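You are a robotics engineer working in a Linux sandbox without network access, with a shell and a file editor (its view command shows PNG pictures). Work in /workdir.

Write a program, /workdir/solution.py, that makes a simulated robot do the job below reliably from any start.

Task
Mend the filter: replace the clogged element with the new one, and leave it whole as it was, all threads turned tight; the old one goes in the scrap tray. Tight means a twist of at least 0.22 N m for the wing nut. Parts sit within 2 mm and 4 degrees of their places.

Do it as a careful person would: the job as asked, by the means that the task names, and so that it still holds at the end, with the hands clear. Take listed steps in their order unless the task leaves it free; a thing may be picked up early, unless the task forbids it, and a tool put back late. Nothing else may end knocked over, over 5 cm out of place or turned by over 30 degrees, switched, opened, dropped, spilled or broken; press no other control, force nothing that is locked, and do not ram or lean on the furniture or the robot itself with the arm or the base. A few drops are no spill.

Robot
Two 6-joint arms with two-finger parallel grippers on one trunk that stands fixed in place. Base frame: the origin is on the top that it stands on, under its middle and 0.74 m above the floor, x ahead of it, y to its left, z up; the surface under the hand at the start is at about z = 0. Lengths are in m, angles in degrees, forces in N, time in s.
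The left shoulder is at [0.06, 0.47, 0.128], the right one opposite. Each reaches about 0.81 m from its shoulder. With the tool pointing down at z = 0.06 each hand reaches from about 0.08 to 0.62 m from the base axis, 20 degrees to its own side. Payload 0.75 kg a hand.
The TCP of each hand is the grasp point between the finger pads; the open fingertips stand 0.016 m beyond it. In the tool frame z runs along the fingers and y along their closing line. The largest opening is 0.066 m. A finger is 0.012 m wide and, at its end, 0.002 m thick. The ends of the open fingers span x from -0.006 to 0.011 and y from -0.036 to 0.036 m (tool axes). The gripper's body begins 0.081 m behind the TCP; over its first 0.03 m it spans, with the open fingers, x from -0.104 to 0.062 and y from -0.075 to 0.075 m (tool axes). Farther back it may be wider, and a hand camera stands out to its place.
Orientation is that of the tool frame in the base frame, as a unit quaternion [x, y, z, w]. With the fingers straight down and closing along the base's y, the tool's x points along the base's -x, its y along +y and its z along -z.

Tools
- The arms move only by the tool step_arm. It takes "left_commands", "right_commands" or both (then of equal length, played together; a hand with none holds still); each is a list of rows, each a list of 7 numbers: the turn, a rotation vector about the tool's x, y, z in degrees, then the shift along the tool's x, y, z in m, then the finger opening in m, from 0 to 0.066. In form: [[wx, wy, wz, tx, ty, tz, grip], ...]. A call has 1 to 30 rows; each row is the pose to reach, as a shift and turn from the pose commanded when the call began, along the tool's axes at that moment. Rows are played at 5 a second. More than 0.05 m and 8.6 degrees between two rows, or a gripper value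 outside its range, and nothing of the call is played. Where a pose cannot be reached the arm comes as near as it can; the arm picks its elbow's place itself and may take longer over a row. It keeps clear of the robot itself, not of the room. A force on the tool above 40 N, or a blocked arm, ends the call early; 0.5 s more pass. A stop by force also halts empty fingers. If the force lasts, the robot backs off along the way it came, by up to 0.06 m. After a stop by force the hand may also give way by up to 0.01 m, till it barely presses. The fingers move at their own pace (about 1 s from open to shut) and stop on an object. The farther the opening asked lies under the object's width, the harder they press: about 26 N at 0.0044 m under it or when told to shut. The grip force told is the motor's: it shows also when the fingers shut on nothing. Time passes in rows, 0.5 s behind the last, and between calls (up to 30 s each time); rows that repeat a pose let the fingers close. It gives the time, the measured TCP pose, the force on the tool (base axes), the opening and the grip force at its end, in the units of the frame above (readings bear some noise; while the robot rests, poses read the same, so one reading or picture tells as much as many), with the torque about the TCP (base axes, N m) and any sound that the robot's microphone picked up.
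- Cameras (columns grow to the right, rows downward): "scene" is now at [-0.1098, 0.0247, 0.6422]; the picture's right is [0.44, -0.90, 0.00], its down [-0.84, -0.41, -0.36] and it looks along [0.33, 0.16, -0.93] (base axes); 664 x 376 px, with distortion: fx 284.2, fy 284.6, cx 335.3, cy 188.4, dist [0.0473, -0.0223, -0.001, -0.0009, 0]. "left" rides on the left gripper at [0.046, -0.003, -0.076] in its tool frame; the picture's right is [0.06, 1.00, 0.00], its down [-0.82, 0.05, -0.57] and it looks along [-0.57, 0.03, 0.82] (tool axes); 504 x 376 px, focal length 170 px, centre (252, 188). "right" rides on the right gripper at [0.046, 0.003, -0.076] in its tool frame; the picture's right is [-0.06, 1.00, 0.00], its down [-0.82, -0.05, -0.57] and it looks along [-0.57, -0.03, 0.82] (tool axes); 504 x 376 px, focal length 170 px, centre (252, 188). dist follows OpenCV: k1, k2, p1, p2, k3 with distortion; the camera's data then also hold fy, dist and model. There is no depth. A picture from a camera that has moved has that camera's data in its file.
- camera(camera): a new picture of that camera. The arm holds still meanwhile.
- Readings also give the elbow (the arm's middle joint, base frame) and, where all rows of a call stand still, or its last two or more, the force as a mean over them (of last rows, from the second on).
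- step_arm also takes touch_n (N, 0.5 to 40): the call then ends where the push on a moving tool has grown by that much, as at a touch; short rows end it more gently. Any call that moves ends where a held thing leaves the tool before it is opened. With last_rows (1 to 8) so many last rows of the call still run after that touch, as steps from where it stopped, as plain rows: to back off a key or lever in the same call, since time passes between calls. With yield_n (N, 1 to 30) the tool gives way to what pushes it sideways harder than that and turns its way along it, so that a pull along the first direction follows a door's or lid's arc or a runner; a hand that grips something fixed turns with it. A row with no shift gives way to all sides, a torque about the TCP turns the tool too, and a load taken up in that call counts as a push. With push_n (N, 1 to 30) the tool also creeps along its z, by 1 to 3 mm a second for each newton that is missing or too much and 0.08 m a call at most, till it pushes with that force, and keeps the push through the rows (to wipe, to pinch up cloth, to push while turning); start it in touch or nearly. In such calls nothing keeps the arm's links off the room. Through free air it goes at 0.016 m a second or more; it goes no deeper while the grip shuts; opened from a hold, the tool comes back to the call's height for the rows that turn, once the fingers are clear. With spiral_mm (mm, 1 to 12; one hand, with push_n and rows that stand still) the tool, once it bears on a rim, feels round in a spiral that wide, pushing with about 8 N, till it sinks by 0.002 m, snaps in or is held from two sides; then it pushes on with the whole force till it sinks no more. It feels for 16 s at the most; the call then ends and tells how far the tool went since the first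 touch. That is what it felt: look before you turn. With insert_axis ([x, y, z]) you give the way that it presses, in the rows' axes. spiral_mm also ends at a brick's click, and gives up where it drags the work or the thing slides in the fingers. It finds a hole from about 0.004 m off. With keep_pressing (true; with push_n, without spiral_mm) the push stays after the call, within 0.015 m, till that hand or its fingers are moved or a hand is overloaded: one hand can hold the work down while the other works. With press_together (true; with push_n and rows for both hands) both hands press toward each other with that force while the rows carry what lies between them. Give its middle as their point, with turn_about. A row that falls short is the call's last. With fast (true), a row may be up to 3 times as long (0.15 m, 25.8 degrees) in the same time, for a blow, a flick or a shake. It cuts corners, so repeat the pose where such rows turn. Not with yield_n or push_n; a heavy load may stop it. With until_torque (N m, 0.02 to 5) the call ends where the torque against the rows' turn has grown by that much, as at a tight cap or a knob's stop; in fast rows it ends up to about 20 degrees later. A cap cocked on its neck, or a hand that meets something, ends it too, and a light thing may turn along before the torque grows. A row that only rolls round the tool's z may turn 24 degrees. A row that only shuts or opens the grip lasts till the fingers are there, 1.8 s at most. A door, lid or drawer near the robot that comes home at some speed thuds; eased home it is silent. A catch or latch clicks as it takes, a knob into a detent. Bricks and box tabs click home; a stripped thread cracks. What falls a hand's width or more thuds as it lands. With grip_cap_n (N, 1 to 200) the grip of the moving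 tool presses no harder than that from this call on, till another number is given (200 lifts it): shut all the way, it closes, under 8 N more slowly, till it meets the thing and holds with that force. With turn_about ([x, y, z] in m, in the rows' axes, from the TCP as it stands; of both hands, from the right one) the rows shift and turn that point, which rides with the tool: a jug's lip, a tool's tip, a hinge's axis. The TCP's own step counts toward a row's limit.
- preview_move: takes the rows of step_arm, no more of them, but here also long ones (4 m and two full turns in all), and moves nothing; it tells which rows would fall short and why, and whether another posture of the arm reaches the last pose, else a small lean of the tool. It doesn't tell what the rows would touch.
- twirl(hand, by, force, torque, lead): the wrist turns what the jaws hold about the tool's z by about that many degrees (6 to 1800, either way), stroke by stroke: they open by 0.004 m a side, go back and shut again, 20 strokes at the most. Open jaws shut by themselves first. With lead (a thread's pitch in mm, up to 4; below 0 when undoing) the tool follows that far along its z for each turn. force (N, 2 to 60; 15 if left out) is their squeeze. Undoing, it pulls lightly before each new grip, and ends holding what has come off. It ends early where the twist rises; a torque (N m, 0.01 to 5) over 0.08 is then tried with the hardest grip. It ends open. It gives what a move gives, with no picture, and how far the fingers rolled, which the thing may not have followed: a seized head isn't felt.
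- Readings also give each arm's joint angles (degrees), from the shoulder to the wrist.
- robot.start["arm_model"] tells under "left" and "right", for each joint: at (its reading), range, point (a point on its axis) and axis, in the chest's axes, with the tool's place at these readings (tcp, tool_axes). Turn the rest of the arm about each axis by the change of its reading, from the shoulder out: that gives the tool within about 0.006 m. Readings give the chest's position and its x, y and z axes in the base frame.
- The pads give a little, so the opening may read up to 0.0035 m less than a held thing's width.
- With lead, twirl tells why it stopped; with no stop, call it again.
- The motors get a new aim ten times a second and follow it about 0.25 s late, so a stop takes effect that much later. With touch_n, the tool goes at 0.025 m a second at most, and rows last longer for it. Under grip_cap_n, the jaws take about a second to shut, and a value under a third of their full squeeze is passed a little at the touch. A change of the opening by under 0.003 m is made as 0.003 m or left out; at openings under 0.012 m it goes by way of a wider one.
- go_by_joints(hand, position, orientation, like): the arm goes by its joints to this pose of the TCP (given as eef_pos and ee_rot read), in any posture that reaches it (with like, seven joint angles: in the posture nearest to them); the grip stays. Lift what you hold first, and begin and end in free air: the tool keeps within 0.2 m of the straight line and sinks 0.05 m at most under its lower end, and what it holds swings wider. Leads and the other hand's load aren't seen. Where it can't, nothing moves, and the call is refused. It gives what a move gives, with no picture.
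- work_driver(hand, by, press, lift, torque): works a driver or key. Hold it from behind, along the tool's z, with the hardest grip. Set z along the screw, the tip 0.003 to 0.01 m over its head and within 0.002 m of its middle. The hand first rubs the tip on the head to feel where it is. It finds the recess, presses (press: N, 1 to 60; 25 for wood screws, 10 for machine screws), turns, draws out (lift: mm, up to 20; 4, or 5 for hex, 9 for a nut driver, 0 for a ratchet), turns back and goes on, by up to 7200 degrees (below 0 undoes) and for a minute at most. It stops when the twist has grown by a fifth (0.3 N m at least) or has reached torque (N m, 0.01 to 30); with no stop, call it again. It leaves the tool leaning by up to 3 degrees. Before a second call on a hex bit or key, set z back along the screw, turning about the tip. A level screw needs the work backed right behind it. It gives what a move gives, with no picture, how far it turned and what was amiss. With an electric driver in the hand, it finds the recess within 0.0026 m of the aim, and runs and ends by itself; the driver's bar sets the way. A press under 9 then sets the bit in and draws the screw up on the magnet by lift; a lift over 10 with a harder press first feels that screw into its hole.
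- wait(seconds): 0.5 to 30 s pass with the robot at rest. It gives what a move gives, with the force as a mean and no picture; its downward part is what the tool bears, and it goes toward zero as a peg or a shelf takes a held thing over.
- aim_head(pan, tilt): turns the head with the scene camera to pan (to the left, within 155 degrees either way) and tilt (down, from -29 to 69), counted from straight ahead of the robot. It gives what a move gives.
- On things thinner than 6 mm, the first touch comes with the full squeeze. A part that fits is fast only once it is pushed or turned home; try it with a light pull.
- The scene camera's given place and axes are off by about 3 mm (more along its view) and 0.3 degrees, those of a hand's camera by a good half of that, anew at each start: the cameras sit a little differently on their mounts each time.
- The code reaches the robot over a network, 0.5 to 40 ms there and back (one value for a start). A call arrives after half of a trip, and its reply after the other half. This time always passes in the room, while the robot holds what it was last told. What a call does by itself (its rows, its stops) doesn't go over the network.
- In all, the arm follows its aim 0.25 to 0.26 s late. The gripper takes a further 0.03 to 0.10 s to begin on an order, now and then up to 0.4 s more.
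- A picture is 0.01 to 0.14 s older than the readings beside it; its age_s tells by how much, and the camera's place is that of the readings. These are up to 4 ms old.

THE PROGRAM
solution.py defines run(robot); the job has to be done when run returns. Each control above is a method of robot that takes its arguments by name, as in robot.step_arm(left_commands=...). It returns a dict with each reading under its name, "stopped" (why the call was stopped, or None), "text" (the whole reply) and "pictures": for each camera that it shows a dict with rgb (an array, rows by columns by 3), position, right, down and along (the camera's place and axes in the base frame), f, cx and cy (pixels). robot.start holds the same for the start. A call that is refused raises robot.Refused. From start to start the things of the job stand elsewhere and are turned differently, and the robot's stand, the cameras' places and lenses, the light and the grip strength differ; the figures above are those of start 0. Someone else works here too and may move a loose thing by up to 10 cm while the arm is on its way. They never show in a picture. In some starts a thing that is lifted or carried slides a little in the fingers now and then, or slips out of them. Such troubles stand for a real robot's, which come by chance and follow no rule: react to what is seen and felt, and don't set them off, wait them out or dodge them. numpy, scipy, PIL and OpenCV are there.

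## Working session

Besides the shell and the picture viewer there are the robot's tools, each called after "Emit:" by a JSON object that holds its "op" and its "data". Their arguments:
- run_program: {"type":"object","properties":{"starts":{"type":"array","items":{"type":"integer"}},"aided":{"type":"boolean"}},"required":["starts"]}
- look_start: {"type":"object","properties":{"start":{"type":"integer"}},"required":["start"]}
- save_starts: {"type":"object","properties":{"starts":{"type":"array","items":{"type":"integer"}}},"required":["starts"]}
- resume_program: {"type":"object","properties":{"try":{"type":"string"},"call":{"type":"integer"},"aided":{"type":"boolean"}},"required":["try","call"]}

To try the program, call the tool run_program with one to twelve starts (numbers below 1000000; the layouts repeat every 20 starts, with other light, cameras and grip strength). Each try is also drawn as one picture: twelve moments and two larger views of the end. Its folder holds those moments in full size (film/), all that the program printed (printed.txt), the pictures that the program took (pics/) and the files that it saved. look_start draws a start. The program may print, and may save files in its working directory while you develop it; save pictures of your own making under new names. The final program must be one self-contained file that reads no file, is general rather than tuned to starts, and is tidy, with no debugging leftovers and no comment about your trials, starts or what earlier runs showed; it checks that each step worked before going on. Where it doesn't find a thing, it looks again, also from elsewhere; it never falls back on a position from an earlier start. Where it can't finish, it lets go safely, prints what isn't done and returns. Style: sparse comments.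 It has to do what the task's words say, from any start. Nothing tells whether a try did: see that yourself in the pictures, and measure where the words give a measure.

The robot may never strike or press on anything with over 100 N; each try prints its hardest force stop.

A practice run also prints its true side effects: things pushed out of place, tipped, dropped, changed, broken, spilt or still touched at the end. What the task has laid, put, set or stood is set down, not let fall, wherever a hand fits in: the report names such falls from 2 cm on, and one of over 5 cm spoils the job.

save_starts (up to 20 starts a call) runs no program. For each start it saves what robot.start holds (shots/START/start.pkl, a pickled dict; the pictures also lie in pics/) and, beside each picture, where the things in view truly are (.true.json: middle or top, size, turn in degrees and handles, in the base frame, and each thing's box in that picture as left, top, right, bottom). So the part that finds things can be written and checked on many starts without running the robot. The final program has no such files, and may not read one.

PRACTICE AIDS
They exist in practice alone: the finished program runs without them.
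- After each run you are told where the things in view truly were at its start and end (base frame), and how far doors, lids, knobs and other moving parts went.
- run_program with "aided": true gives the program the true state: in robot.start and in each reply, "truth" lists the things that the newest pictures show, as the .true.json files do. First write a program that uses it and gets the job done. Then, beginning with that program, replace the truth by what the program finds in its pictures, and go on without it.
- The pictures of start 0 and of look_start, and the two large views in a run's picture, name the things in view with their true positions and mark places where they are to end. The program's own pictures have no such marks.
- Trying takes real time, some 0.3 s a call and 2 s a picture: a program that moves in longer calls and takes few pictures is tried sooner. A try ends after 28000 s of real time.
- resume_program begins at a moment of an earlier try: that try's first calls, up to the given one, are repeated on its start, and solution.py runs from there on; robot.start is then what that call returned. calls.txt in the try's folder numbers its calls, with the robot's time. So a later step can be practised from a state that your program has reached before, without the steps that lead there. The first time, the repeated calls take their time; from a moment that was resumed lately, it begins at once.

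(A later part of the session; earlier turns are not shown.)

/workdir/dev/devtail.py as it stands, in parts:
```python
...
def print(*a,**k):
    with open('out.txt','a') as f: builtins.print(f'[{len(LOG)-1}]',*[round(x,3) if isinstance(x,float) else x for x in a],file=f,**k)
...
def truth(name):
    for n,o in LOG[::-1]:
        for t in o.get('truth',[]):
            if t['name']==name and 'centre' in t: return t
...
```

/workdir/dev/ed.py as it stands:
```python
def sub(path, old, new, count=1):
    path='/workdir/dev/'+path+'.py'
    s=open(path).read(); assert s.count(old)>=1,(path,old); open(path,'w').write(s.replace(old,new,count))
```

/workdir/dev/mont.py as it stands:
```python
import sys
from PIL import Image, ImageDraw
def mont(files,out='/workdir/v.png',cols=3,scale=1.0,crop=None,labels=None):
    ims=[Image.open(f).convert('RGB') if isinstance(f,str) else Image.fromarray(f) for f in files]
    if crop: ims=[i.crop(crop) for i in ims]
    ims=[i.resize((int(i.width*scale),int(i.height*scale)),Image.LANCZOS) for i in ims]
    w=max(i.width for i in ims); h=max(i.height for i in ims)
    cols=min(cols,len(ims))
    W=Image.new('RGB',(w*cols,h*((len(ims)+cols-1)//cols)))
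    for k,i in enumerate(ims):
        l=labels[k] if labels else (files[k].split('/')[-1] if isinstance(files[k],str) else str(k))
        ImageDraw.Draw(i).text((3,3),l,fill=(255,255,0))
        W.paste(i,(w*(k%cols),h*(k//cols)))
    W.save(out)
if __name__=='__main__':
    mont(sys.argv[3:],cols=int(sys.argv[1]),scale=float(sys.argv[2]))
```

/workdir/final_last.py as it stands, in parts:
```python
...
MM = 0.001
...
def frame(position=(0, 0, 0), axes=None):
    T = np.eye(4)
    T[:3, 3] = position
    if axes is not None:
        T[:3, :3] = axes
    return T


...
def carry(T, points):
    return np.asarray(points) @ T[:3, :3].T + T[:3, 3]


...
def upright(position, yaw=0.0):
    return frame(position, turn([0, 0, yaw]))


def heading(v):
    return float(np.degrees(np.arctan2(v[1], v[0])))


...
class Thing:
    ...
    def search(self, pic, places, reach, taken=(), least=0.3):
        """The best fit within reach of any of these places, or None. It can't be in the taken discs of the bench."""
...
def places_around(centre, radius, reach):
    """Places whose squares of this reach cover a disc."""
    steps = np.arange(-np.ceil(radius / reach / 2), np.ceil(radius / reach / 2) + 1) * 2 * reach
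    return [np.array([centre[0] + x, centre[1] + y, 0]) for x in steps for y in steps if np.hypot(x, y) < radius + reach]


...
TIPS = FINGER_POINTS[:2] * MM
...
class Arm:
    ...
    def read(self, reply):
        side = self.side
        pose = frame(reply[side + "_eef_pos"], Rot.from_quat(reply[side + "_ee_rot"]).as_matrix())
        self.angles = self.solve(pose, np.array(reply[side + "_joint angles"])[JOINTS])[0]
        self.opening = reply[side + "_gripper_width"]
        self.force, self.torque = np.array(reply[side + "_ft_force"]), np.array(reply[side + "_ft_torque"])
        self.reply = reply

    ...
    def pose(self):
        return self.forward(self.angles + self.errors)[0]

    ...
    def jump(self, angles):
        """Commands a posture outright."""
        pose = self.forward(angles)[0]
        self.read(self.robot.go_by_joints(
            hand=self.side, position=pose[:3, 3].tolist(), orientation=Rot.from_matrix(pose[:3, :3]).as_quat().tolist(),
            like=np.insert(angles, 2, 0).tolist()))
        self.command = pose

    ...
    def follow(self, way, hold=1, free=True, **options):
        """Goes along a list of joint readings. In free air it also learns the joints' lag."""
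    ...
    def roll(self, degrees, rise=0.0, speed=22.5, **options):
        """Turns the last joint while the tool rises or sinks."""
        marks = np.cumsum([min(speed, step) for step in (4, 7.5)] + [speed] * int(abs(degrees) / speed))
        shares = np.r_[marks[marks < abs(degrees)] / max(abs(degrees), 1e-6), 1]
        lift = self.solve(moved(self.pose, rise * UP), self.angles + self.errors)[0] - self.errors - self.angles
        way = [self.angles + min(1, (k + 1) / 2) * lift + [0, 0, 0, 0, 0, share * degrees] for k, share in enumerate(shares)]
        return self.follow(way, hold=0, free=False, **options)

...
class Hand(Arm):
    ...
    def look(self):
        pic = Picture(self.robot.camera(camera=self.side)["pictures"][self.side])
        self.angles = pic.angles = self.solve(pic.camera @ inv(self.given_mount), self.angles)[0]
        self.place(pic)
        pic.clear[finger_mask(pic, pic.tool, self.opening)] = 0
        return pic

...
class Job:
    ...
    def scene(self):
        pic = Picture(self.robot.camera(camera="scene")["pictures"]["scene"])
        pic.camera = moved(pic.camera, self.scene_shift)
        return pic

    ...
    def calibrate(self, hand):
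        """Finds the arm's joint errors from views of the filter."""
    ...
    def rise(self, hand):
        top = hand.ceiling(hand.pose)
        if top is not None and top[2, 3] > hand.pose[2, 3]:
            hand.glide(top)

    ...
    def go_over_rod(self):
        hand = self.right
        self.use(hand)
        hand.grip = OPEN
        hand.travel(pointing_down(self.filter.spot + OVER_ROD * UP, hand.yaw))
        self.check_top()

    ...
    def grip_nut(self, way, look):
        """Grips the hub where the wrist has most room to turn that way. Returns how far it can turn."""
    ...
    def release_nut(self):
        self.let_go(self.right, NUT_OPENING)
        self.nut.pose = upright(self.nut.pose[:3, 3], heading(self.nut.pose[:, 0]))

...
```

```bash
cd /workdir && for e in e10 e13; do echo "--- $e"; cat dev/$e.py; done; grep -l "as read\|true twist\|undo" runs/0*/out.txt | head; ls shots | tr '\n' ' ' | cut -c1-600
```

```text
--- e10
def main(robot):
    job=restore(robot,'/workdir/runs/012_start1/state_s9.pkl'); R=job.right
    for h in (job.left,R): h.read(robot.start)
    a0=R.angles[5]
    R.roll(90,rise=-1*MM)
    for k in range(40):
        R.follow([R.angles+[0,0,0,0,0,d] for d in (1.5,3)],hold=3,free=False)
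        o=R.reply
        if k%2==0: R.look()
        t=truth('wing nut')
        print(round(R.angles[5]-a0,1),'cmd',round(R.solve(R.command,R.angles)[0][5]-a0,1),'tq',R.torque,o['right_ft_force'],'open',R.opening,o['right_finger_force'], (t and {k_:t[k_] for k_ in t if k_ in('turn','turned','yaw','centre','turn_deg')}) if k%2==0 else '')
        if R.torque[2]>1.4 or R.angles[5]>172: break
--- e13
def main(robot):
    job=Job(robot); rng=np.random.default_rng(1); out=[]
    for hand in job.hands[::-1]: hand.jump(hand.posture(hand.rest))
    R=job.right
    n=0
    while n<700:
        if n%3: 
            r,b=rng.uniform(.12,.32),rng.uniform(-30,110); p=R.shoulder*[1,1,0]+turn([0,0,b])@[r,0,0]
        else:
            r,b=rng.uniform(.07,.22),rng.uniform(-110,40); p=turn([0,0,b])@[r,0,0]
        p[2]=rng.choice([.015,.015,.04,.07,.13,.2])
        T=pointing_down(p,rng.uniform(0,360),rng.choice([0,0,0,rng.uniform(-40,50),rng.uniform(-40,50)]))
        a=R.posture(T)
        if a is None: continue
        n+=1
        # way: high above, spin, then down
        legs=[]
        top=at_height(T,0.25)
        a0=R.solve(R.command,R.angles)[0]
        for t in np.linspace(0,1,13)[1:]:
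            legs.append(R.forward(a0+(a-a0)*t)[0])
        rows=[np.r_[x[3:],x[:3],OPEN].tolist() for x in (untwist(inv(R.command)@X) for X in legs)]
        try: o=robot._r.preview_move(right_commands=rows)
        except robot.Refused as e: o={'text':'REFUSED '+str(e)}
        out.append((T,a,o['text'],[k for k in o]))
    pickle.dump(out,open('prev.pkl','wb'))
0 1 10 11 12 13 14 15 16 17 18 19 2 2000 2001 2002 2003 2004 2005 2006 2007 2008 2009 2010 2011 2012 2013 2014 2015 2016 2017 2018 2019 2020 2021 2022 2023 2024 2025 2026 2027 2028 2029 2030 2031 2032 2033 2034 2035 2036 2037 2038 2039 2040 2041 2042 2043 2044 2045 2046 2047 2048 2049 2050 2051 2052 2053 2054 2055 2056 2057 2058 2059 3 4 5 6 7 8 9 
```

Emit:
{"op": "save_starts", "data": {"starts": [900,921]}}

```text
shots/900: start.pkl, pics/000_scene.true.json, pics/000_right.true.json, pics/000_left.true.json
shots/921: start.pkl, pics/000_scene.true.json, pics/000_right.true.json, pics/000_left.true.json
```

```bash
cd /workdir && cat > dev/e20.py <<'EOF'
def main(robot):
    real=robot.start; robot.start=pickle.load(open('/workdir/shots/900/start.pkl','rb')); job=Job(robot); robot.start=real
    for h in job.hands:
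        h.read(real); h.jump(h.angles)
    R,nut=job.right,job.nut
    job.robot.aim_head(pan=0,tilt=65); R.look()
    pic=job.scene()
    job.filter.pose=job.filter.search(pic,places_around([0.31,-0.07],0.03,0.025),0.025).pose
    job.filter.pose=upright([*job.filter.pose[:2,3],0],heading(job.filter.pose[:,0]))
    job.tray.pose=frame([0.217,0.201,0]); job.new.pose=frame([0.1,0.1,0])
    job.calibrate(R); job.go_over_rod()
    nut.grip+=2.5*MM
    R.roll(-30)
    for k in range(4):
        R.follow([R.angles+[0,0,0,0,0,d] for d in (1.5,3)],hold=3,free=False); print('free air',R.torque[2])
    job.grip_nut(1,True)
    print('tips over the cover',carry(R.pose,TIPS)[:,2].min()*1000-105.6)
    a0=R.angles[5]
    for k in range(30):
        R.follow([R.angles+[0,0,0,0,0,d] for d in (1.5,3)],hold=3,free=False)
        o=R.reply; R.look(); t=truth('wing nut')
        print(round(R.angles[5]-a0,1),'tq',R.torque[2],o['right_ft_force'],{k_:v for k_,v in t.items() if 'turn' in k_})
        if R.torque[2]>0.7 or R.angles[5]>170: break
    job.release_nut(); job.rise(R)
EOF
./mk e20; sed -n 330,336p runs/047_start900/calls.txt
```

```text
330 552.0 s step_arm
331 552.7 s step_arm
332 554.0 s step_arm
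333 554.0 s camera
334 556.5 s step_arm
335 560.9 s step_arm
336 560.9 s camera
```

Emit:
{"op": "resume_program", "data": {"try": "047_start900", "call": 335, "aided": true}}

```text
start 900: the program ran to its end; ended at 620 s after 58 calls; force stops 0; side effects: none; picture: runs/051_start900/film.png
truly, at the start (base frame, m): new element middle [0.288, 0.066, 0.028], turned -68.0 degrees; filter cover middle [0.31, -0.07, 0.067], turned -90.0 degrees; wing nut middle [0.31, -0.07, 0.116], turned -90.0 degrees; scrap tray top [0.217, 0.201, 0.004], turned -66.0 degrees; scrap tray middle [0.217, 0.201, 0.015], turned -66.0 degrees; gauging probe middle [0.22, 0.42, 0.066], turned -90.0 degrees; filter leaflet middle [0.512, -0.035, 0.133], turned -96.0 degrees; probe slide middle [0.359, 0.482, 0.079], slid to 0.0 (shut 0.0, open 0.042); swing arm middle [0.373, 0.497, 0.08], turned to 80.0 degrees (shut 0.0, open 80.0)
truly, at the end (base frame, m): filter cover middle [0.31, -0.071, 0.067], turned 63.0 degrees; wing nut middle [0.31, -0.07, 0.116], turned -75.0 degrees; clogged element middle [0.214, 0.201, 0.032], turned -45.0 degrees; scrap tray top [0.217, 0.201, 0.004], turned -66.0 degrees; gauging probe middle [0.22, 0.42, 0.066], turned -90.0 degrees; probe slide middle [0.359, 0.482, 0.079], slid to 0.0 (shut 0.0, open 0.042); filter leaflet middle [0.512, -0.035, 0.133], turned -96.0 degrees; swing arm middle [0.373, 0.497, 0.08], turned to 80.0 degrees (shut 0.0, open 80.0); scrap tray middle [0.217, 0.201, 0.015], turned -66.0 degrees; probe leaflet middle [0.569, 0.59, 0.133], turned -90.0 degrees; copper test workpiece middle [0.31, 0.78, 0.008], turned -90.0 degrees
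truly, parts that move: probe slide slides from 0 (shut) to 42 (open) mm: 0 at the start, 0 to 0 on the way, 0 at the end; swing arm turns from 0 (shut) to 80 (open) degrees: 80 at the start, 80 to 80 on the way, 80 at the end
```

```bash
cd /workdir && cp final_047.py solution.py; grep -v "sight\|calib" runs/051_start900/out.txt | cut -c1-170
```

```text
[7] mount 0.781 [-0.42  0.07  1.27 -0.01 -0.07  0.02]
[16]   on rod wing nut 0.67 0.74 [  0.15   0.9  105.96  -0.04  -0.01 115.28]
[18] free air 0.07
[19] free air 0.09
[20] free air 0.12
[21] free air 0.1
[24]   on rod wing nut 0.61 0.69 [ -0.09   1.28 106.2   -0.05  -0.05 115.04]
[25]   closed wing nut 0.017 0.017 [-0.97  0.59 18.21]
[25] tips over the cover 2.804
[27] 2.9 tq 0.23 [-0.6, -1.7, 1.3] {}
[29] 5.7 tq 0.24 [0.2, -0.4, 4.2] {}
[31] 8.4 tq 0.27 [3.0, 5.5, 6.3] {}
[33] 11.0 tq 0.27 [4.4, 5.3, 7.5] {}
[35] 13.4 tq 0.37 [1.1, 0.5, 4.9] {}
[37] 16.0 tq 0.31 [1.3, 0.1, 5.2] {}
[39] 18.6 tq 0.28 [3.1, 2.1, 5.4] {}
[41] 21.2 tq 0.27 [2.4, 1.4, 6.1] {}
[43] 24.2 tq 0.17 [0.8, 2.1, 6.7] {}
[45] 26.7 tq 0.43 [-0.2, -1.8, 4.7] {}
[47] 28.7 tq 0.57 [-2.1, -4.5, 2.5] {}
[49] 30.7 tq 0.65 [1.1, -1.7, 4.1] {}
[51] 32.5 tq 0.68 [2.2, -0.4, 4.4] {}
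[53] 34.2 tq 0.69 [0.0, -1.8, 4.7] {}
[55] 36.0 tq 0.79 [-0.9, -3.9, 3.3] {}
```

```bash
cd /workdir && ./py - <<'EOF'
import pickle
L=pickle.load(open('/workdir/runs/051_start900/log.pkl','rb'))
tq=None
for i,(n,o) in enumerate(L):
    if 'right_ft_torque' in o: tq=o['right_ft_torque'][2]; roll=o['right_joint angles'][6]; w=o['right_gripper_width']
    if i>=24 and n=='camera':
        t=[t for t in o.get('truth',[]) if t['name']=='wing nut']
        print(i,roll,tq,w,[{k:v for k,v in x.items() if k not in('box','name','size')} for x in t])
EOF
```

```text
24 -59.0 -0.09 0.058 [{'centre': [0.31, -0.07, 0.116], 'yaw': -65.0, 'tilt': 0, 'foot_top_z': [0.106, 0.126]}]
27 -56.3 0.23 0.0165 [{'centre': [0.31, -0.07, 0.116], 'yaw': -65.0, 'tilt': 0, 'foot_top_z': [0.106, 0.126]}]
29 -53.6 0.24 0.0162 [{'centre': [0.31, -0.07, 0.116], 'yaw': -65.0, 'tilt': 0, 'foot_top_z': [0.106, 0.126]}]
31 -50.9 0.27 0.0167 [{'centre': [0.31, -0.07, 0.116], 'yaw': -65.0, 'tilt': 0, 'foot_top_z': [0.106, 0.126]}]
33 -48.3 0.27 0.0167 [{'centre': [0.31, -0.07, 0.116], 'yaw': -65.0, 'tilt': 0, 'foot_top_z': [0.106, 0.126]}]
35 -45.8 0.37 0.0167 [{'centre': [0.31, -0.07, 0.116], 'yaw': -65.0, 'tilt': 0, 'foot_top_z': [0.106, 0.126]}]
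37 -43.3 0.31 0.0167 [{'centre': [0.31, -0.07, 0.116], 'yaw': -66.0, 'tilt': 0, 'foot_top_z': [0.106, 0.126]}]
39 -40.7 0.28 0.0165 [{'centre': [0.31, -0.07, 0.116], 'yaw': -66.0, 'tilt': 0, 'foot_top_z': [0.106, 0.126]}]
41 -38.0 0.27 0.0167 [{'centre': [0.31, -0.07, 0.116], 'yaw': -66.0, 'tilt': 0, 'foot_top_z': [0.106, 0.126]}]
43 -35.0 0.17 0.0165 [{'centre': [0.31, -0.07, 0.116], 'yaw': -66.0, 'tilt': 0, 'foot_top_z': [0.106, 0.126]}]
45 -32.6 0.43 0.0165 [{'centre': [0.31, -0.07, 0.116], 'yaw': -66.0, 'tilt': 0, 'foot_top_z': [0.106, 0.126]}]
47 -30.6 0.57 0.0165 [{'centre': [0.31, -0.07, 0.116], 'yaw': -68.0, 'tilt': 0, 'foot_top_z': [0.106, 0.126]}]
49 -28.6 0.65 0.0165 [{'centre': [0.31, -0.07, 0.116], 'yaw': -70.0, 'tilt': 0, 'foot_top_z': [0.106, 0.126]}]
51 -26.8 0.68 0.0165 [{'centre': [0.31, -0.07, 0.116], 'yaw': -71.0, 'tilt': 0, 'foot_top_z': [0.106, 0.126]}]
53 -25.0 0.69 0.0165 [{'centre': [0.31, -0.07, 0.116], 'yaw': -73.0, 'tilt': 0, 'foot_top_z': [0.106, 0.126]}]
55 -23.3 0.79 0.0165 [{'centre': [0.31, -0.07, 0.116], 'yaw': -75.0, 'tilt': 0, 'foot_top_z': [0.106, 0.126]}]
```

```bash
cd /workdir && ./py - <<'EOF'
from ed import sub
sub('job','self.tight = hand.torque[2] > np.median(drags) + 0.33','self.tight = hand.torque[2] > np.median(drags) + TIGHT')
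sub('job','''NUT_OPENING = 0.058
''','''TIGHT = 0.4
NUT_OPENING = 0.058
''')
EOF
./mkfinal; diff final_047.py solution.py; grep -c "TIGHT" solution.py
```

```text
839a840
> TIGHT = 0.4
1490c1491
<                 self.tight = hand.torque[2] > np.median(drags) + 0.33
---
>                 self.tight = hand.torque[2] > np.median(drags) + TIGHT
2
```

Emit:
{"op": "run_program", "data": {"starts": [1000,1002,1005,1008,1010,1013,1014,1017,1019,1024,1027,1031]}}

```text
start 1000: the program ran to its end; ended at 550 s after 325 calls; force stops 0; side effects: none; picture: runs/052_start1000/film.png
truly, at the start (base frame, m): new element middle [0.288, 0.066, 0.028], turned -68.0 degrees; filter cover middle [0.31, -0.07, 0.067], turned -90.0 degrees; wing nut middle [0.31, -0.07, 0.116], turned -90.0 degrees; scrap tray top [0.217, 0.201, 0.004], turned -66.0 degrees; scrap tray middle [0.217, 0.201, 0.015], turned -66.0 degrees; filter leaflet middle [0.512, -0.035, 0.133], turned -96.0 degrees; gauging probe middle [0.22, 0.42, 0.066], turned -90.0 degrees; probe slide middle [0.359, 0.482, 0.079], slid to 0.0 (shut 0.0, open 0.042); swing arm middle [0.373, 0.497, 0.08], turned to 80.0 degrees (shut 0.0, open 80.0)
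truly, at the end (base frame, m): new element middle [0.31, -0.069, 0.062], turned -98.0 degrees; filter cover middle [0.31, -0.07, 0.067], turned -90.0 degrees; wing nut middle [0.31, -0.07, 0.116], turned -67.0 degrees; clogged element middle [0.214, 0.203, 0.032], turned -91.0 degrees; scrap tray top [0.217, 0.201, 0.004], turned -66.0 degrees; gauging probe middle [0.22, 0.42, 0.066], turned -90.0 degrees; probe slide middle [0.359, 0.482, 0.079], slid to 0.0 (shut 0.0, open 0.042); swing arm middle [0.373, 0.497, 0.08], turned to 80.0 degrees (shut 0.0, open 80.0); probe leaflet middle [0.569, 0.59, 0.133], turned -90.0 degrees; scrap tray middle [0.217, 0.201, 0.015], turned -66.0 degrees; copper test workpiece middle [0.31, 0.78, 0.008], turned -90.0 degrees
truly, parts that move: probe slide slides from 0 (shut) to 42 (open) mm: 0 at the start, 0 to 0 on the way, 0 at the end; swing arm turns from 0 (shut) to 80 (open) degrees: 80 at the start, 80 to 80 on the way, 80 at the end
The filter is mended and the clogged element is in the scrap tray.

start 1002: the program ran to its end; ended at 506 s after 291 calls; force stops 0; side effects: none; picture: runs/052_start1002/film.png
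truly, at the start (base frame, m): new element middle [0.099, -0.188, 0.028], turned 12.0 degrees; filter cover middle [0.26, -0.22, 0.067], turned -90.0 degrees; wing nut middle [0.26, -0.22, 0.116], turned -90.0 degrees; scrap tray top [0.155, 0.072, 0.004], turned -112.0 degrees; swing arm middle [0.323, 0.347, 0.08], turned to 80.0 degrees (shut 0.0, open 80.0); probe slide middle [0.309, 0.332, 0.079], slid to 0.0 (shut 0.0, open 0.042); probe leaflet middle [0.519, 0.44, 0.133], turned -90.0 degrees; gauging probe middle [0.17, 0.27, 0.066], turned -90.0 degrees; copper test workpiece middle [0.26, 0.63, 0.008], turned -90.0 degrees
truly, at the end (base frame, m): filter cover middle [0.259, -0.22, 0.067], turned -91.0 degrees; wing nut middle [0.26, -0.22, 0.116], turned -70.0 degrees; clogged element middle [0.156, 0.076, 0.032], turned -90.0 degrees; scrap tray top [0.155, 0.072, 0.004], turned -112.0 degrees; swing arm middle [0.323, 0.347, 0.08], turned to 80.0 degrees (shut 0.0, open 80.0); probe slide middle [0.309, 0.332, 0.079], slid to 0.0 (shut 0.0, open 0.042); gauging probe middle [0.17, 0.27, 0.066], turned -90.0 degrees; probe leaflet middle [0.519, 0.44, 0.133], turned -90.0 degrees; copper test workpiece middle [0.26, 0.63, 0.008], turned -90.0 degrees
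truly, parts that move: swing arm turns from 0 (shut) to 80 (open) degrees: 80 at the start, 80 to 80 on the way, 80 at the end; probe slide slides from 0 (shut) to 42 (open) mm: 0 at the start, 0 to 0 on the way, 0 at the end
The filter is mended and the clogged element is in the scrap tray.

start 1005: the program ran to its end; ended at 490 s after 302 calls; force stops 0; side effects: none; picture: runs/052_start1005/film.png
truly, at the start (base frame, m): new element middle [0.234, -0.131, 0.028], turned -164.0 degrees; filter cover middle [0.36, -0.17, 0.067], turned -90.0 degrees; wing nut middle [0.36, -0.17, 0.116], turned -90.0 degrees; scrap tray top [0.35, 0.139, 0.004], turned -55.0 degrees; swing arm middle [0.423, 0.397, 0.08], turned to 80.0 degrees (shut 0.0, open 80.0); probe slide middle [0.409, 0.382, 0.079], slid to 0.0 (shut 0.0, open 0.042); gauging probe middle [0.27, 0.32, 0.066], turned -90.0 degrees; probe leaflet middle [0.619, 0.49, 0.133], turned -90.0 degrees; filter leaflet middle [0.585, -0.243, 0.133], turned -78.0 degrees; copper test workpiece middle [0.36, 0.68, 0.008], turned -90.0 degrees; scrap tray middle [0.35, 0.139, 0.015], turned -55.0 degrees
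truly, at the end (base frame, m): filter cover middle [0.36, -0.169, 0.067], turned -87.0 degrees; wing nut middle [0.36, -0.17, 0.116], turned -68.0 degrees; clogged element middle [0.351, 0.137, 0.032], turned -62.0 degrees; scrap tray top [0.35, 0.139, 0.004], turned -55.0 degrees; gauging probe middle [0.27, 0.32, 0.066], turned -90.0 degrees; probe slide middle [0.409, 0.382, 0.079], slid to 0.0 (shut 0.0, open 0.042); swing arm middle [0.423, 0.397, 0.08], turned to 80.0 degrees (shut 0.0, open 80.0); copper test workpiece middle [0.36, 0.68, 0.008], turned -90.0 degrees; probe leaflet middle [0.619, 0.49, 0.133], turned -90.0 degrees; filter leaflet middle [0.585, -0.243, 0.133], turned -78.0 degrees; scrap tray middle [0.35, 0.139, 0.015], turned -55.0 degrees
truly, parts that move: swing arm turns from 0 (shut) to 80 (open) degrees: 80 at the start, 80 to 80 on the way, 80 at the end; probe slide slides from 0 (shut) to 42 (open) mm: 0 at the start, 0 to 0 on the way, 0 at the end
The filter is mended and the clogged element is in the scrap tray.

start 1008: the program ran to its end; ended at 512 s after 298 calls; force stops 0; side effects: none; picture: runs/052_start1008/film.png
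truly, at the start (base frame, m): new element middle [0.1, -0.13, 0.028], turned 159.0 degrees; filter cover middle [0.26, -0.17, 0.067], turned -90.0 degrees; wing nut middle [0.26, -0.17, 0.116], turned -90.0 degrees; scrap tray top [0.259, 0.008, 0.004], turned -77.0 degrees; swing arm middle [0.323, 0.397, 0.08], turned to 80.0 degrees (shut 0.0, open 80.0); probe slide middle [0.309, 0.382, 0.079], slid to 0.0 (shut 0.0, open 0.042); gauging probe middle [0.17, 0.32, 0.066], turned -90.0 degrees; probe leaflet middle [0.519, 0.49, 0.133], turned -90.0 degrees; filter leaflet middle [0.505, -0.18, 0.133], turned -88.0 degrees; copper test workpiece middle [0.26, 0.68, 0.008], turned -90.0 degrees
truly, at the end (base frame, m): filter cover middle [0.26, -0.17, 0.067], turned -87.0 degrees; wing nut middle [0.26, -0.17, 0.116], turned -70.0 degrees; clogged element middle [0.259, 0.01, 0.032], turned -90.0 degrees; scrap tray top [0.259, 0.008, 0.004], turned -77.0 degrees; swing arm middle [0.323, 0.397, 0.08], turned to 80.0 degrees (shut 0.0, open 80.0); probe slide middle [0.309, 0.382, 0.079], slid to 0.0 (shut 0.0, open 0.042); gauging probe middle [0.17, 0.32, 0.066], turned -90.0 degrees; probe leaflet middle [0.519, 0.49, 0.133], turned -90.0 degrees; copper test workpiece middle [0.26, 0.68, 0.008], turned -90.0 degrees; filter leaflet middle [0.505, -0.18, 0.133], turned -88.0 degrees
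truly, parts that move: swing arm turns from 0 (shut) to 80 (open) degrees: 80 at the start, 80 to 80 on the way, 80 at the end; probe slide slides from 0 (shut) to 42 (open) mm: 0 at the start, 0 to 0 on the way, 0 at the end
Trouble: the cover slipped out of the fingers.
The filter is mended and the clogged element is in the scrap tray.

start 1010: the program ran to its end; ended at 523 s after 312 calls; force stops 0; side effects: none; picture: runs/052_start1010/film.png
truly, at the start (base frame, m): new element middle [0.122, -0.027, 0.028], turned -24.0 degrees; filter cover middle [0.31, -0.07, 0.067], turned -90.0 degrees; wing nut middle [0.31, -0.07, 0.116], turned -90.0 degrees; scrap tray top [0.207, 0.196, 0.004], turned -58.0 degrees; scrap tray middle [0.207, 0.196, 0.015], turned -58.0 degrees; filter leaflet middle [0.534, 0.001, 0.133], turned -96.0 degrees; gauging probe middle [0.22, 0.42, 0.066], turned -90.0 degrees
truly, at the end (base frame, m): filter cover middle [0.309, -0.07, 0.067], turned -76.0 degrees; wing nut middle [0.31, -0.07, 0.116], turned -69.0 degrees; clogged element middle [0.209, 0.196, 0.032], turned -90.0 degrees; scrap tray top [0.207, 0.196, 0.004], turned -58.0 degrees; gauging probe middle [0.22, 0.42, 0.066], turned -90.0 degrees; probe slide middle [0.359, 0.482, 0.079], slid to 0.0 (shut 0.0, open 0.042); swing arm middle [0.373, 0.497, 0.08], turned to 80.0 degrees (shut 0.0, open 80.0); probe leaflet middle [0.569, 0.59, 0.133], turned -90.0 degrees; scrap tray middle [0.207, 0.196, 0.015], turned -58.0 degrees; copper test workpiece middle [0.31, 0.78, 0.008], turned -90.0 degrees
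truly, parts that move: probe slide slides from 0 (shut) to 42 (open) mm: 0 at the start, 0 to 0 on the way, 0 at the end; swing arm turns from 0 (shut) to 80 (open) degrees: 80 at the start, 80 to 80 on the way, 80 at the end
Trouble: the collar isn't where it was.
The filter is mended and the clogged element is in the scrap tray.

start 1013: the program ran to its end; ended at 533 s after 312 calls; force stops 0; side effects: none; picture: runs/052_start1013/film.png
truly, at the start (base frame, m): new element middle [0.235, 0.067, 0.028], turned 117.0 degrees; filter cover middle [0.31, -0.07, 0.067], turned -90.0 degrees; wing nut middle [0.31, -0.07, 0.116], turned -90.0 degrees; scrap tray top [0.249, 0.207, 0.004], turned -104.0 degrees; scrap tray middle [0.249, 0.207, 0.015], turned -104.0 degrees; gauging probe middle [0.22, 0.42, 0.066], turned -90.0 degrees; probe slide middle [0.359, 0.482, 0.079], slid to 0.0 (shut 0.0, open 0.042); swing arm middle [0.373, 0.497, 0.08], turned to 80.0 degrees (shut 0.0, open 80.0); filter leaflet middle [0.517, -0.103, 0.133], turned -81.0 degrees
truly, at the end (base frame, m): new element middle [0.31, -0.07, 0.062], turned 72.0 degrees; filter cover middle [0.31, -0.069, 0.067], turned -89.0 degrees; wing nut middle [0.31, -0.07, 0.116], turned -67.0 degrees; clogged element middle [0.252, 0.212, 0.032], turned -119.0 degrees; scrap tray top [0.249, 0.207, 0.004], turned -104.0 degrees; gauging probe middle [0.22, 0.42, 0.066], turned -90.0 degrees; probe slide middle [0.359, 0.482, 0.079], slid to 0.0 (shut 0.0, open 0.042); swing arm middle [0.373, 0.497, 0.08], turned to 80.0 degrees (shut 0.0, open 80.0); probe leaflet middle [0.569, 0.59, 0.133], turned -90.0 degrees; scrap tray middle [0.249, 0.207, 0.015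], turned -104.0 degrees; copper test workpiece middle [0.31, 0.78, 0.008], turned -90.0 degrees
truly, parts that move: probe slide slides from 0 (shut) to 42 (open) mm: 0 at the start, 0 to 0 on the way, 0 at the end; swing arm turns from 0 (shut) to 80 (open) degrees: 80 at the start, 80 to 80 on the way, 80 at the end
The filter is mended and the clogged element is in the scrap tray.

start 1014: the program ran to its end; ended at 717 s after 379 calls; force stops 0; side effects: none; picture: runs/052_start1014/film.png
truly, at the start (base frame, m): new element middle [0.178, -0.023, 0.028], turned 67.0 degrees; filter cover middle [0.31, -0.12, 0.067], turned -90.0 degrees; wing nut middle [0.31, -0.12, 0.116], turned -90.0 degrees; scrap tray top [0.43, 0.111, 0.004], turned -106.0 degrees; scrap tray middle [0.43, 0.111, 0.015], turned -106.0 degrees; filter leaflet middle [0.554, -0.216, 0.133], turned -94.0 degrees; gauging probe middle [0.22, 0.37, 0.066], turned -90.0 degrees; probe slide middle [0.359, 0.432, 0.079], slid to 0.0 (shut 0.0, open 0.042); swing arm middle [0.373, 0.447, 0.08], turned to 80.0 degrees (shut 0.0, open 80.0)
truly, at the end (base frame, m): new element middle [0.31, -0.12, 0.062], turned 66.0 degrees; filter cover middle [0.309, -0.12, 0.067], turned -79.0 degrees; wing nut middle [0.31, -0.12, 0.116], turned -65.0 degrees; clogged element middle [0.428, 0.11, 0.032], turned -120.0 degrees; scrap tray top [0.43, 0.111, 0.004], turned -106.0 degrees; probe slide middle [0.359, 0.432, 0.079], slid to 0.0 (shut 0.0, open 0.042); swing arm middle [0.373, 0.447, 0.08], turned to 80.0 degrees (shut 0.0, open 80.0); gauging probe middle [0.22, 0.37, 0.066], turned -90.0 degrees; probe leaflet middle [0.569, 0.54, 0.133], turned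 -90.0 degrees; copper test workpiece middle [0.31, 0.73, 0.008], turned -90.0 degrees; filter leaflet middle [0.554, -0.216, 0.133], turned -94.0 degrees
truly, parts that move: probe slide slides from 0 (shut) to 42 (open) mm: 0 at the start, 0 to 0 on the way, 0 at the end; swing arm turns from 0 (shut) to 80 (open) degrees: 80 at the start, 80 to 80 on the way, 80 at the end
Trouble: the wing nut slipped out of the fingers.
Trouble: the collar slipped out of the fingers.
Trouble: the wing nut slipped out of the fingers.
Trouble: the wing nut slipped out of the fingers.
Trouble: the wing nut slipped out of the fingers.
The filter is mended and the clogged element is in the scrap tray.

start 1017: the program ran to its end; ended at 503 s after 293 calls; force stops 0; side effects: none; picture: runs/052_start1017/film.png
truly, at the start (base frame, m): new element middle [0.33, -0.227, 0.028], turned -105.0 degrees; filter cover middle [0.31, -0.12, 0.067], turned -90.0 degrees; wing nut middle [0.31, -0.12, 0.116], turned -90.0 degrees; scrap tray top [0.307, 0.106, 0.004], turned -121.0 degrees; scrap tray middle [0.307, 0.106, 0.015], turned -121.0 degrees; filter leaflet middle [0.532, -0.225, 0.133], turned -95.0 degrees; gauging probe middle [0.22, 0.37, 0.066], turned -90.0 degrees; probe slide middle [0.359, 0.432, 0.079], slid to 0.0 (shut 0.0, open 0.042)
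truly, at the end (base frame, m): new element middle [0.31, -0.12, 0.062], turned -76.0 degrees; filter cover middle [0.31, -0.12, 0.067], turned -90.0 degrees; wing nut middle [0.31, -0.12, 0.116], turned -66.0 degrees; clogged element middle [0.309, 0.108, 0.032], turned -77.0 degrees; scrap tray top [0.306, 0.106, 0.004], turned -121.0 degrees; probe slide middle [0.359, 0.432, 0.079], slid to 0.0 (shut 0.0, open 0.042); swing arm middle [0.373, 0.447, 0.08], turned to 80.0 degrees (shut 0.0, open 80.0); gauging probe middle [0.22, 0.37, 0.066], turned -90.0 degrees; probe leaflet middle [0.569, 0.54, 0.133], turned -90.0 degrees; copper test workpiece middle [0.31, 0.73, 0.008], turned -90.0 degrees; filter leaflet middle [0.532, -0.225, 0.133], turned -95.0 degrees
truly, parts that move: probe slide slides from 0 (shut) to 42 (open) mm: 0 at the start, 0 to 0 on the way, 0 at the end; swing arm turns from 0 (shut) to 80 (open) degrees: 80 at the start, 80 to 80 on the way, 80 at the end
The filter is mended and the clogged element is in the scrap tray.

start 1019: the program ran to its end; ended at 496 s after 294 calls; force stops 0; side effects: none; picture: runs/052_start1019/film.png
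truly, at the start (base frame, m): new element middle [0.124, -0.135, 0.028], turned 96.0 degrees; filter cover middle [0.26, -0.17, 0.067], turned -90.0 degrees; wing nut middle [0.26, -0.17, 0.116], turned -90.0 degrees; scrap tray top [0.249, 0.108, 0.004], turned -82.0 degrees; swing arm middle [0.323, 0.397, 0.08], turned to 80.0 degrees (shut 0.0, open 80.0); probe leaflet middle [0.519, 0.49, 0.133], turned -90.0 degrees; probe slide middle [0.309, 0.382, 0.079], slid to 0.0 (shut 0.0, open 0.042); filter leaflet middle [0.482, -0.176, 0.133], turned -79.0 degrees; gauging probe middle [0.17, 0.32, 0.066], turned -90.0 degrees; copper test workpiece middle [0.26, 0.68, 0.008], turned -90.0 degrees
truly, at the end (base frame, m): filter cover middle [0.26, -0.17, 0.067], turned -91.0 degrees; wing nut middle [0.26, -0.17, 0.116], turned -68.0 degrees; clogged element middle [0.247, 0.11, 0.032], turned -74.0 degrees; scrap tray top [0.249, 0.108, 0.004], turned -82.0 degrees; swing arm middle [0.323, 0.397, 0.08], turned to 80.0 degrees (shut 0.0, open 80.0); probe slide middle [0.309, 0.382, 0.079], slid to 0.0 (shut 0.0, open 0.042); gauging probe middle [0.17, 0.32, 0.066], turned -90.0 degrees; probe leaflet middle [0.519, 0.49, 0.133], turned -90.0 degrees; copper test workpiece middle [0.26, 0.68, 0.008], turned -90.0 degrees; filter leaflet middle [0.482, -0.176, 0.133], turned -79.0 degrees
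truly, parts that move: swing arm turns from 0 (shut) to 80 (open) degrees: 80 at the start, 80 to 80 on the way, 80 at the end; probe slide slides from 0 (shut) to 42 (open) mm: 0 at the start, 0 to 0 on the way, 0 at the end
The filter is mended and the clogged element is in the scrap tray.

start 1024: the program ran to its end; ended at 485 s after 296 calls; force stops 0; side effects: none; picture: runs/052_start1024/film.png
truly, at the start (base frame, m): new element middle [0.249, 0.005, 0.028], turned 33.0 degrees; filter cover middle [0.31, -0.17, 0.067], turned -90.0 degrees; wing nut middle [0.31, -0.17, 0.116], turned -90.0 degrees; scrap tray top [0.359, -0.039, 0.004], turned -8.0 degrees; swing arm middle [0.373, 0.397, 0.08], turned to 80.0 degrees (shut 0.0, open 80.0); probe slide middle [0.359, 0.382, 0.079], slid to 0.0 (shut 0.0, open 0.042); gauging probe middle [0.22, 0.32, 0.066], turned -90.0 degrees; probe leaflet middle [0.569, 0.49, 0.133], turned -90.0 degrees; copper test workpiece middle [0.31, 0.68, 0.008], turned -90.0 degrees; scrap tray middle [0.359, -0.039, 0.015], turned -8.0 degrees
truly, at the end (base frame, m): filter cover middle [0.31, -0.17, 0.067], turned -90.0 degrees; wing nut middle [0.31, -0.17, 0.116], turned -70.0 degrees; clogged element middle [0.357, -0.035, 0.032], turned -30.0 degrees; scrap tray top [0.359, -0.039, 0.004], turned -8.0 degrees; swing arm middle [0.373, 0.397, 0.08], turned to 80.0 degrees (shut 0.0, open 80.0); probe slide middle [0.359, 0.382, 0.079], slid to 0.0 (shut 0.0, open 0.042); gauging probe middle [0.22, 0.32, 0.066], turned -90.0 degrees; probe leaflet middle [0.569, 0.49, 0.133], turned -90.0 degrees; copper test workpiece middle [0.31, 0.68, 0.008], turned -90.0 degrees
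truly, parts that move: swing arm turns from 0 (shut) to 80 (open) degrees: 80 at the start, 80 to 80 on the way, 80 at the end; probe slide slides from 0 (shut) to 42 (open) mm: 0 at the start, 0 to 0 on the way, 0 at the end
The filter is mended and the clogged element is in the scrap tray.

start 1027: the program ran to its end; ended at 487 s after 286 calls; force stops 0; side effects: none; picture: runs/052_start1027/film.png
truly, at the start (base frame, m): new element middle [0.273, 0.015, 0.028], turned -136.0 degrees; filter cover middle [0.31, -0.17, 0.067], turned -90.0 degrees; wing nut middle [0.31, -0.17, 0.116], turned -90.0 degrees; scrap tray top [0.296, 0.136, 0.004], turned -107.0 degrees; scrap tray middle [0.296, 0.136, 0.015], turned -107.0 degrees; filter leaflet middle [0.506, -0.226, 0.133], turned -80.0 degrees; gauging probe middle [0.22, 0.32, 0.066], turned -90.0 degrees; probe slide middle [0.359, 0.382, 0.079], slid to 0.0 (shut 0.0, open 0.042); swing arm middle [0.373, 0.397, 0.08], turned to 80.0 degrees (shut 0.0, open 80.0)
truly, at the end (base frame, m): new element middle [0.31, -0.17, 0.062], turned -137.0 degrees; filter cover middle [0.311, -0.17, 0.067], turned -91.0 degrees; wing nut middle [0.31, -0.17, 0.116], turned -65.0 degrees; clogged element middle [0.293, 0.139, 0.032], turned -76.0 degrees; scrap tray top [0.296, 0.136, 0.004], turned -107.0 degrees; swing arm middle [0.373, 0.397, 0.08], turned to 80.0 degrees (shut 0.0, open 80.0); probe slide middle [0.359, 0.382, 0.079], slid to 0.0 (shut 0.0, open 0.042); gauging probe middle [0.22, 0.32, 0.066], turned -90.0 degrees; probe leaflet middle [0.569, 0.49, 0.133], turned -90.0 degrees; copper test workpiece middle [0.31, 0.68, 0.008], turned -90.0 degrees;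 filter leaflet middle [0.506, -0.226, 0.133], turned -80.0 degrees; scrap tray middle [0.296, 0.136, 0.015], turned -107.0 degrees
truly, parts that move: probe slide slides from 0 (shut) to 42 (open) mm: 0 at the start, 0 to 0 on the way, 0 at the end; swing arm turns from 0 (shut) to 80 (open) degrees: 80 at the start, 80 to 80 on the way, 80 at the end
The filter is mended and the clogged element is in the scrap tray.

start 1031: the program ran to its end; ended at 546 s after 334 calls; force stops 0; side effects: none; picture: runs/052_start1031/film.png
truly, at the start (base frame, m): new element middle [0.358, 0.023, 0.028], turned 34.0 degrees; filter cover middle [0.36, -0.12, 0.067], turned -90.0 degrees; wing nut middle [0.36, -0.12, 0.116], turned -90.0 degrees; scrap tray top [0.163, 0.007, 0.004], turned -69.0 degrees; scrap tray middle [0.163, 0.007, 0.015], turned -69.0 degrees; gauging probe middle [0.27, 0.37, 0.066], turned -90.0 degrees; filter leaflet middle [0.6, -0.082, 0.133], turned -85.0 degrees; probe slide middle [0.409, 0.432, 0.079], slid to 0.0 (shut 0.0, open 0.042)
truly, at the end (base frame, m): new element middle [0.361, -0.12, 0.062], turned -11.0 degrees; filter cover middle [0.361, -0.12, 0.067], turned -86.0 degrees; wing nut middle [0.36, -0.12, 0.116], turned -68.0 degrees; clogged element middle [0.163, 0.012, 0.032], turned -88.0 degrees; scrap tray top [0.163, 0.008, 0.004], turned -69.0 degrees; gauging probe middle [0.27, 0.37, 0.066], turned -90.0 degrees; probe slide middle [0.409, 0.432, 0.079], slid to 0.0 (shut 0.0, open 0.042); swing arm middle [0.423, 0.447, 0.08], turned to 80.0 degrees (shut 0.0, open 80.0); copper test workpiece middle [0.36, 0.73, 0.008], turned -90.0 degrees; probe leaflet middle [0.619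, 0.54, 0.133], turned -90.0 degrees
truly, parts that move: probe slide slides from 0 (shut) to 42 (open) mm: 0 at the start, 0 to 0 on the way, 0 at the end; swing arm turns from 0 (shut) to 80 (open) degrees: 80 at the start, 80 to 80 on the way, 80 at the end
Trouble: the cover slipped out of the fingers.
Trouble: the collar slipped out of the fingers.
The filter is mended and the clogged element is in the scrap tray.
```

View /workdir/runs/052_start1014/film.png

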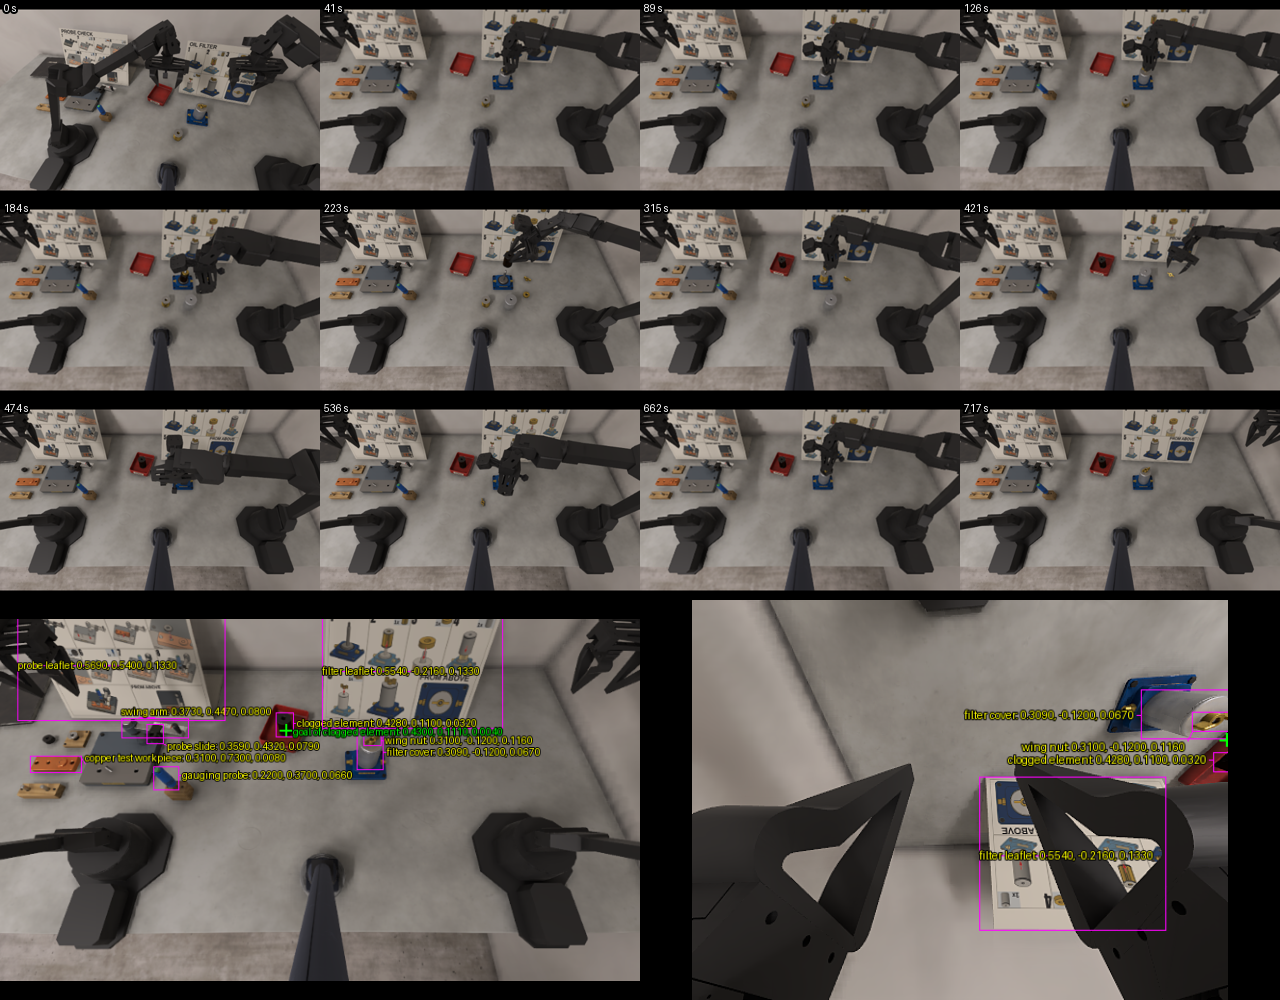

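```bash
cd /workdir && cp solution.py final_052.py; cat runs/052_start1014/printed.txt; ls runs/052_start1014/pics | grep png | tr '\n' ' '; echo; grep go_by runs/052_start1014/calls.txt | awk '{printf "%s@%s ", $1, $2}'
```

```text
Trouble: the wing nut slipped out of the fingers.
Trouble: the collar slipped out of the fingers.
Trouble: the wing nut slipped out of the fingers.
Trouble: the wing nut slipped out of the fingers.
Trouble: the wing nut slipped out of the fingers.
The filter is mended and the clogged element is in the scrap tray.
000_left.png 000_right.png 000_scene.png 004_scene.png 007_right.png 008_right.png 010_right.png 013_right.png 015_right.png 018_right.png 021_right.png 029_right.png 045_right.png 069_right.png 095_right.png 110_scene.png 118_right.png 121_right.png 128_scene.png 130_right.png 138_right.png 144_scene.png 146_right.png 152_scene.png 154_right.png 161_scene.png 164_right.png 170_scene.png 172_right.png 174_right.png 180_right.png 194_right.png 196_scene.png 198_right.png 200_right.png 210_right.png 211_scene.png 213_right.png 215_right.png 222_right.png 230_right.png 232_scene.png 234_right.png 236_right.png 241_right.png 249_right.png 251_scene.png 253_right.png 255_right.png 265_right.png 266_scene.png 268_right.png 270_right.png 278_scene.png 281_right.png 286_scene.png 288_right.png 290_right.png 297_scene.png 300_right.png 308_right.png 309_scene.png 311_right.png 313_right.png 322_right.png 323_scene.png 325_right.png 327_right.png 332_right.png 345_right.png 359_right.png 371_right.png 379_right.png 386_right.png 393_right.png 401_right.png 407_right.png 419_right.png 422_scene.png 
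1@2.0 2@3.7 66@107.6 73@117.6 81@128.3 91@146.7 108@179.4 173@291.5 225@373.6 265@490.9 279@522.4 369@701.5 
```

```bash
cd /workdir && P=runs/052_start1014/pics; python3 dev/mont.py 5 0.72 $P/118_right.png $P/253_right.png $P/255_right.png $P/265_right.png $P/268_right.png $P/270_right.png $P/281_right.png $P/288_right.png $P/290_right.png $P/300_right.png $P/308_right.png $P/311_right.png $P/313_right.png $P/322_right.png $P/325_right.png $P/327_right.png $P/332_right.png $P/345_right.png; sed -n 218,290p runs/052_start1014/calls.txt | awk '{printf "%s@%s:%s ", $1, $2, substr($4,1,3)}'
```

```text
218@361.1:ste 219@361.1:cam 220@364.6:ste 221@364.6:cam 222@369.3:ste 223@370.5:ste 224@372.9:ste 225@373.6:go_ 226@374.8:ste 227@376.5:ste 228@377.3:ste 229@379.4:ste 230@379.5:cam 231@383.6:cam 232@389.0:ste 233@389.0:cam 234@392.4:ste 235@392.4:cam 236@420.9:ste 237@423.3:ste 238@424.4:ste 239@425.6:ste 240@427.2:ste 241@430.0:ste 242@430.0:cam 243@436.7:ste 244@437.5:ste 245@437.5:cam 246@440.4:ste 247@441.2:ste 248@442.3:ste 249@445.1:ste 250@445.1:cam 251@447.4:ste 252@447.4:cam 253@462.8:ste 254@462.9:cam 255@466.4:ste 256@468.7:ste 257@469.9:ste 258@471.5:ste 259@474.3:ste 260@474.3:cam 261@484.0:ste 262@486.8:ste 263@486.8:cam 264@490.1:ste 265@490.9:go_ 266@491.8:ste 267@494.6:ste 268@495.3:ste 269@500.9:ste 270@500.9:cam 271@505.6:cam 272@510.1:ste 273@510.1:cam 274@513.3:ste 275@513.4:cam 276@518.2:ste 277@519.3:ste 278@521.6:ste 279@522.4:go_ 280@523.5:ste 281@525.5:ste 282@526.2:ste 283@529.8:ste 284@529.9:cam 285@536.0:cam 286@540.3:ste 287@540.3:cam 288@544.0:ste 289@544.1:cam 290@548.6:ste 
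```

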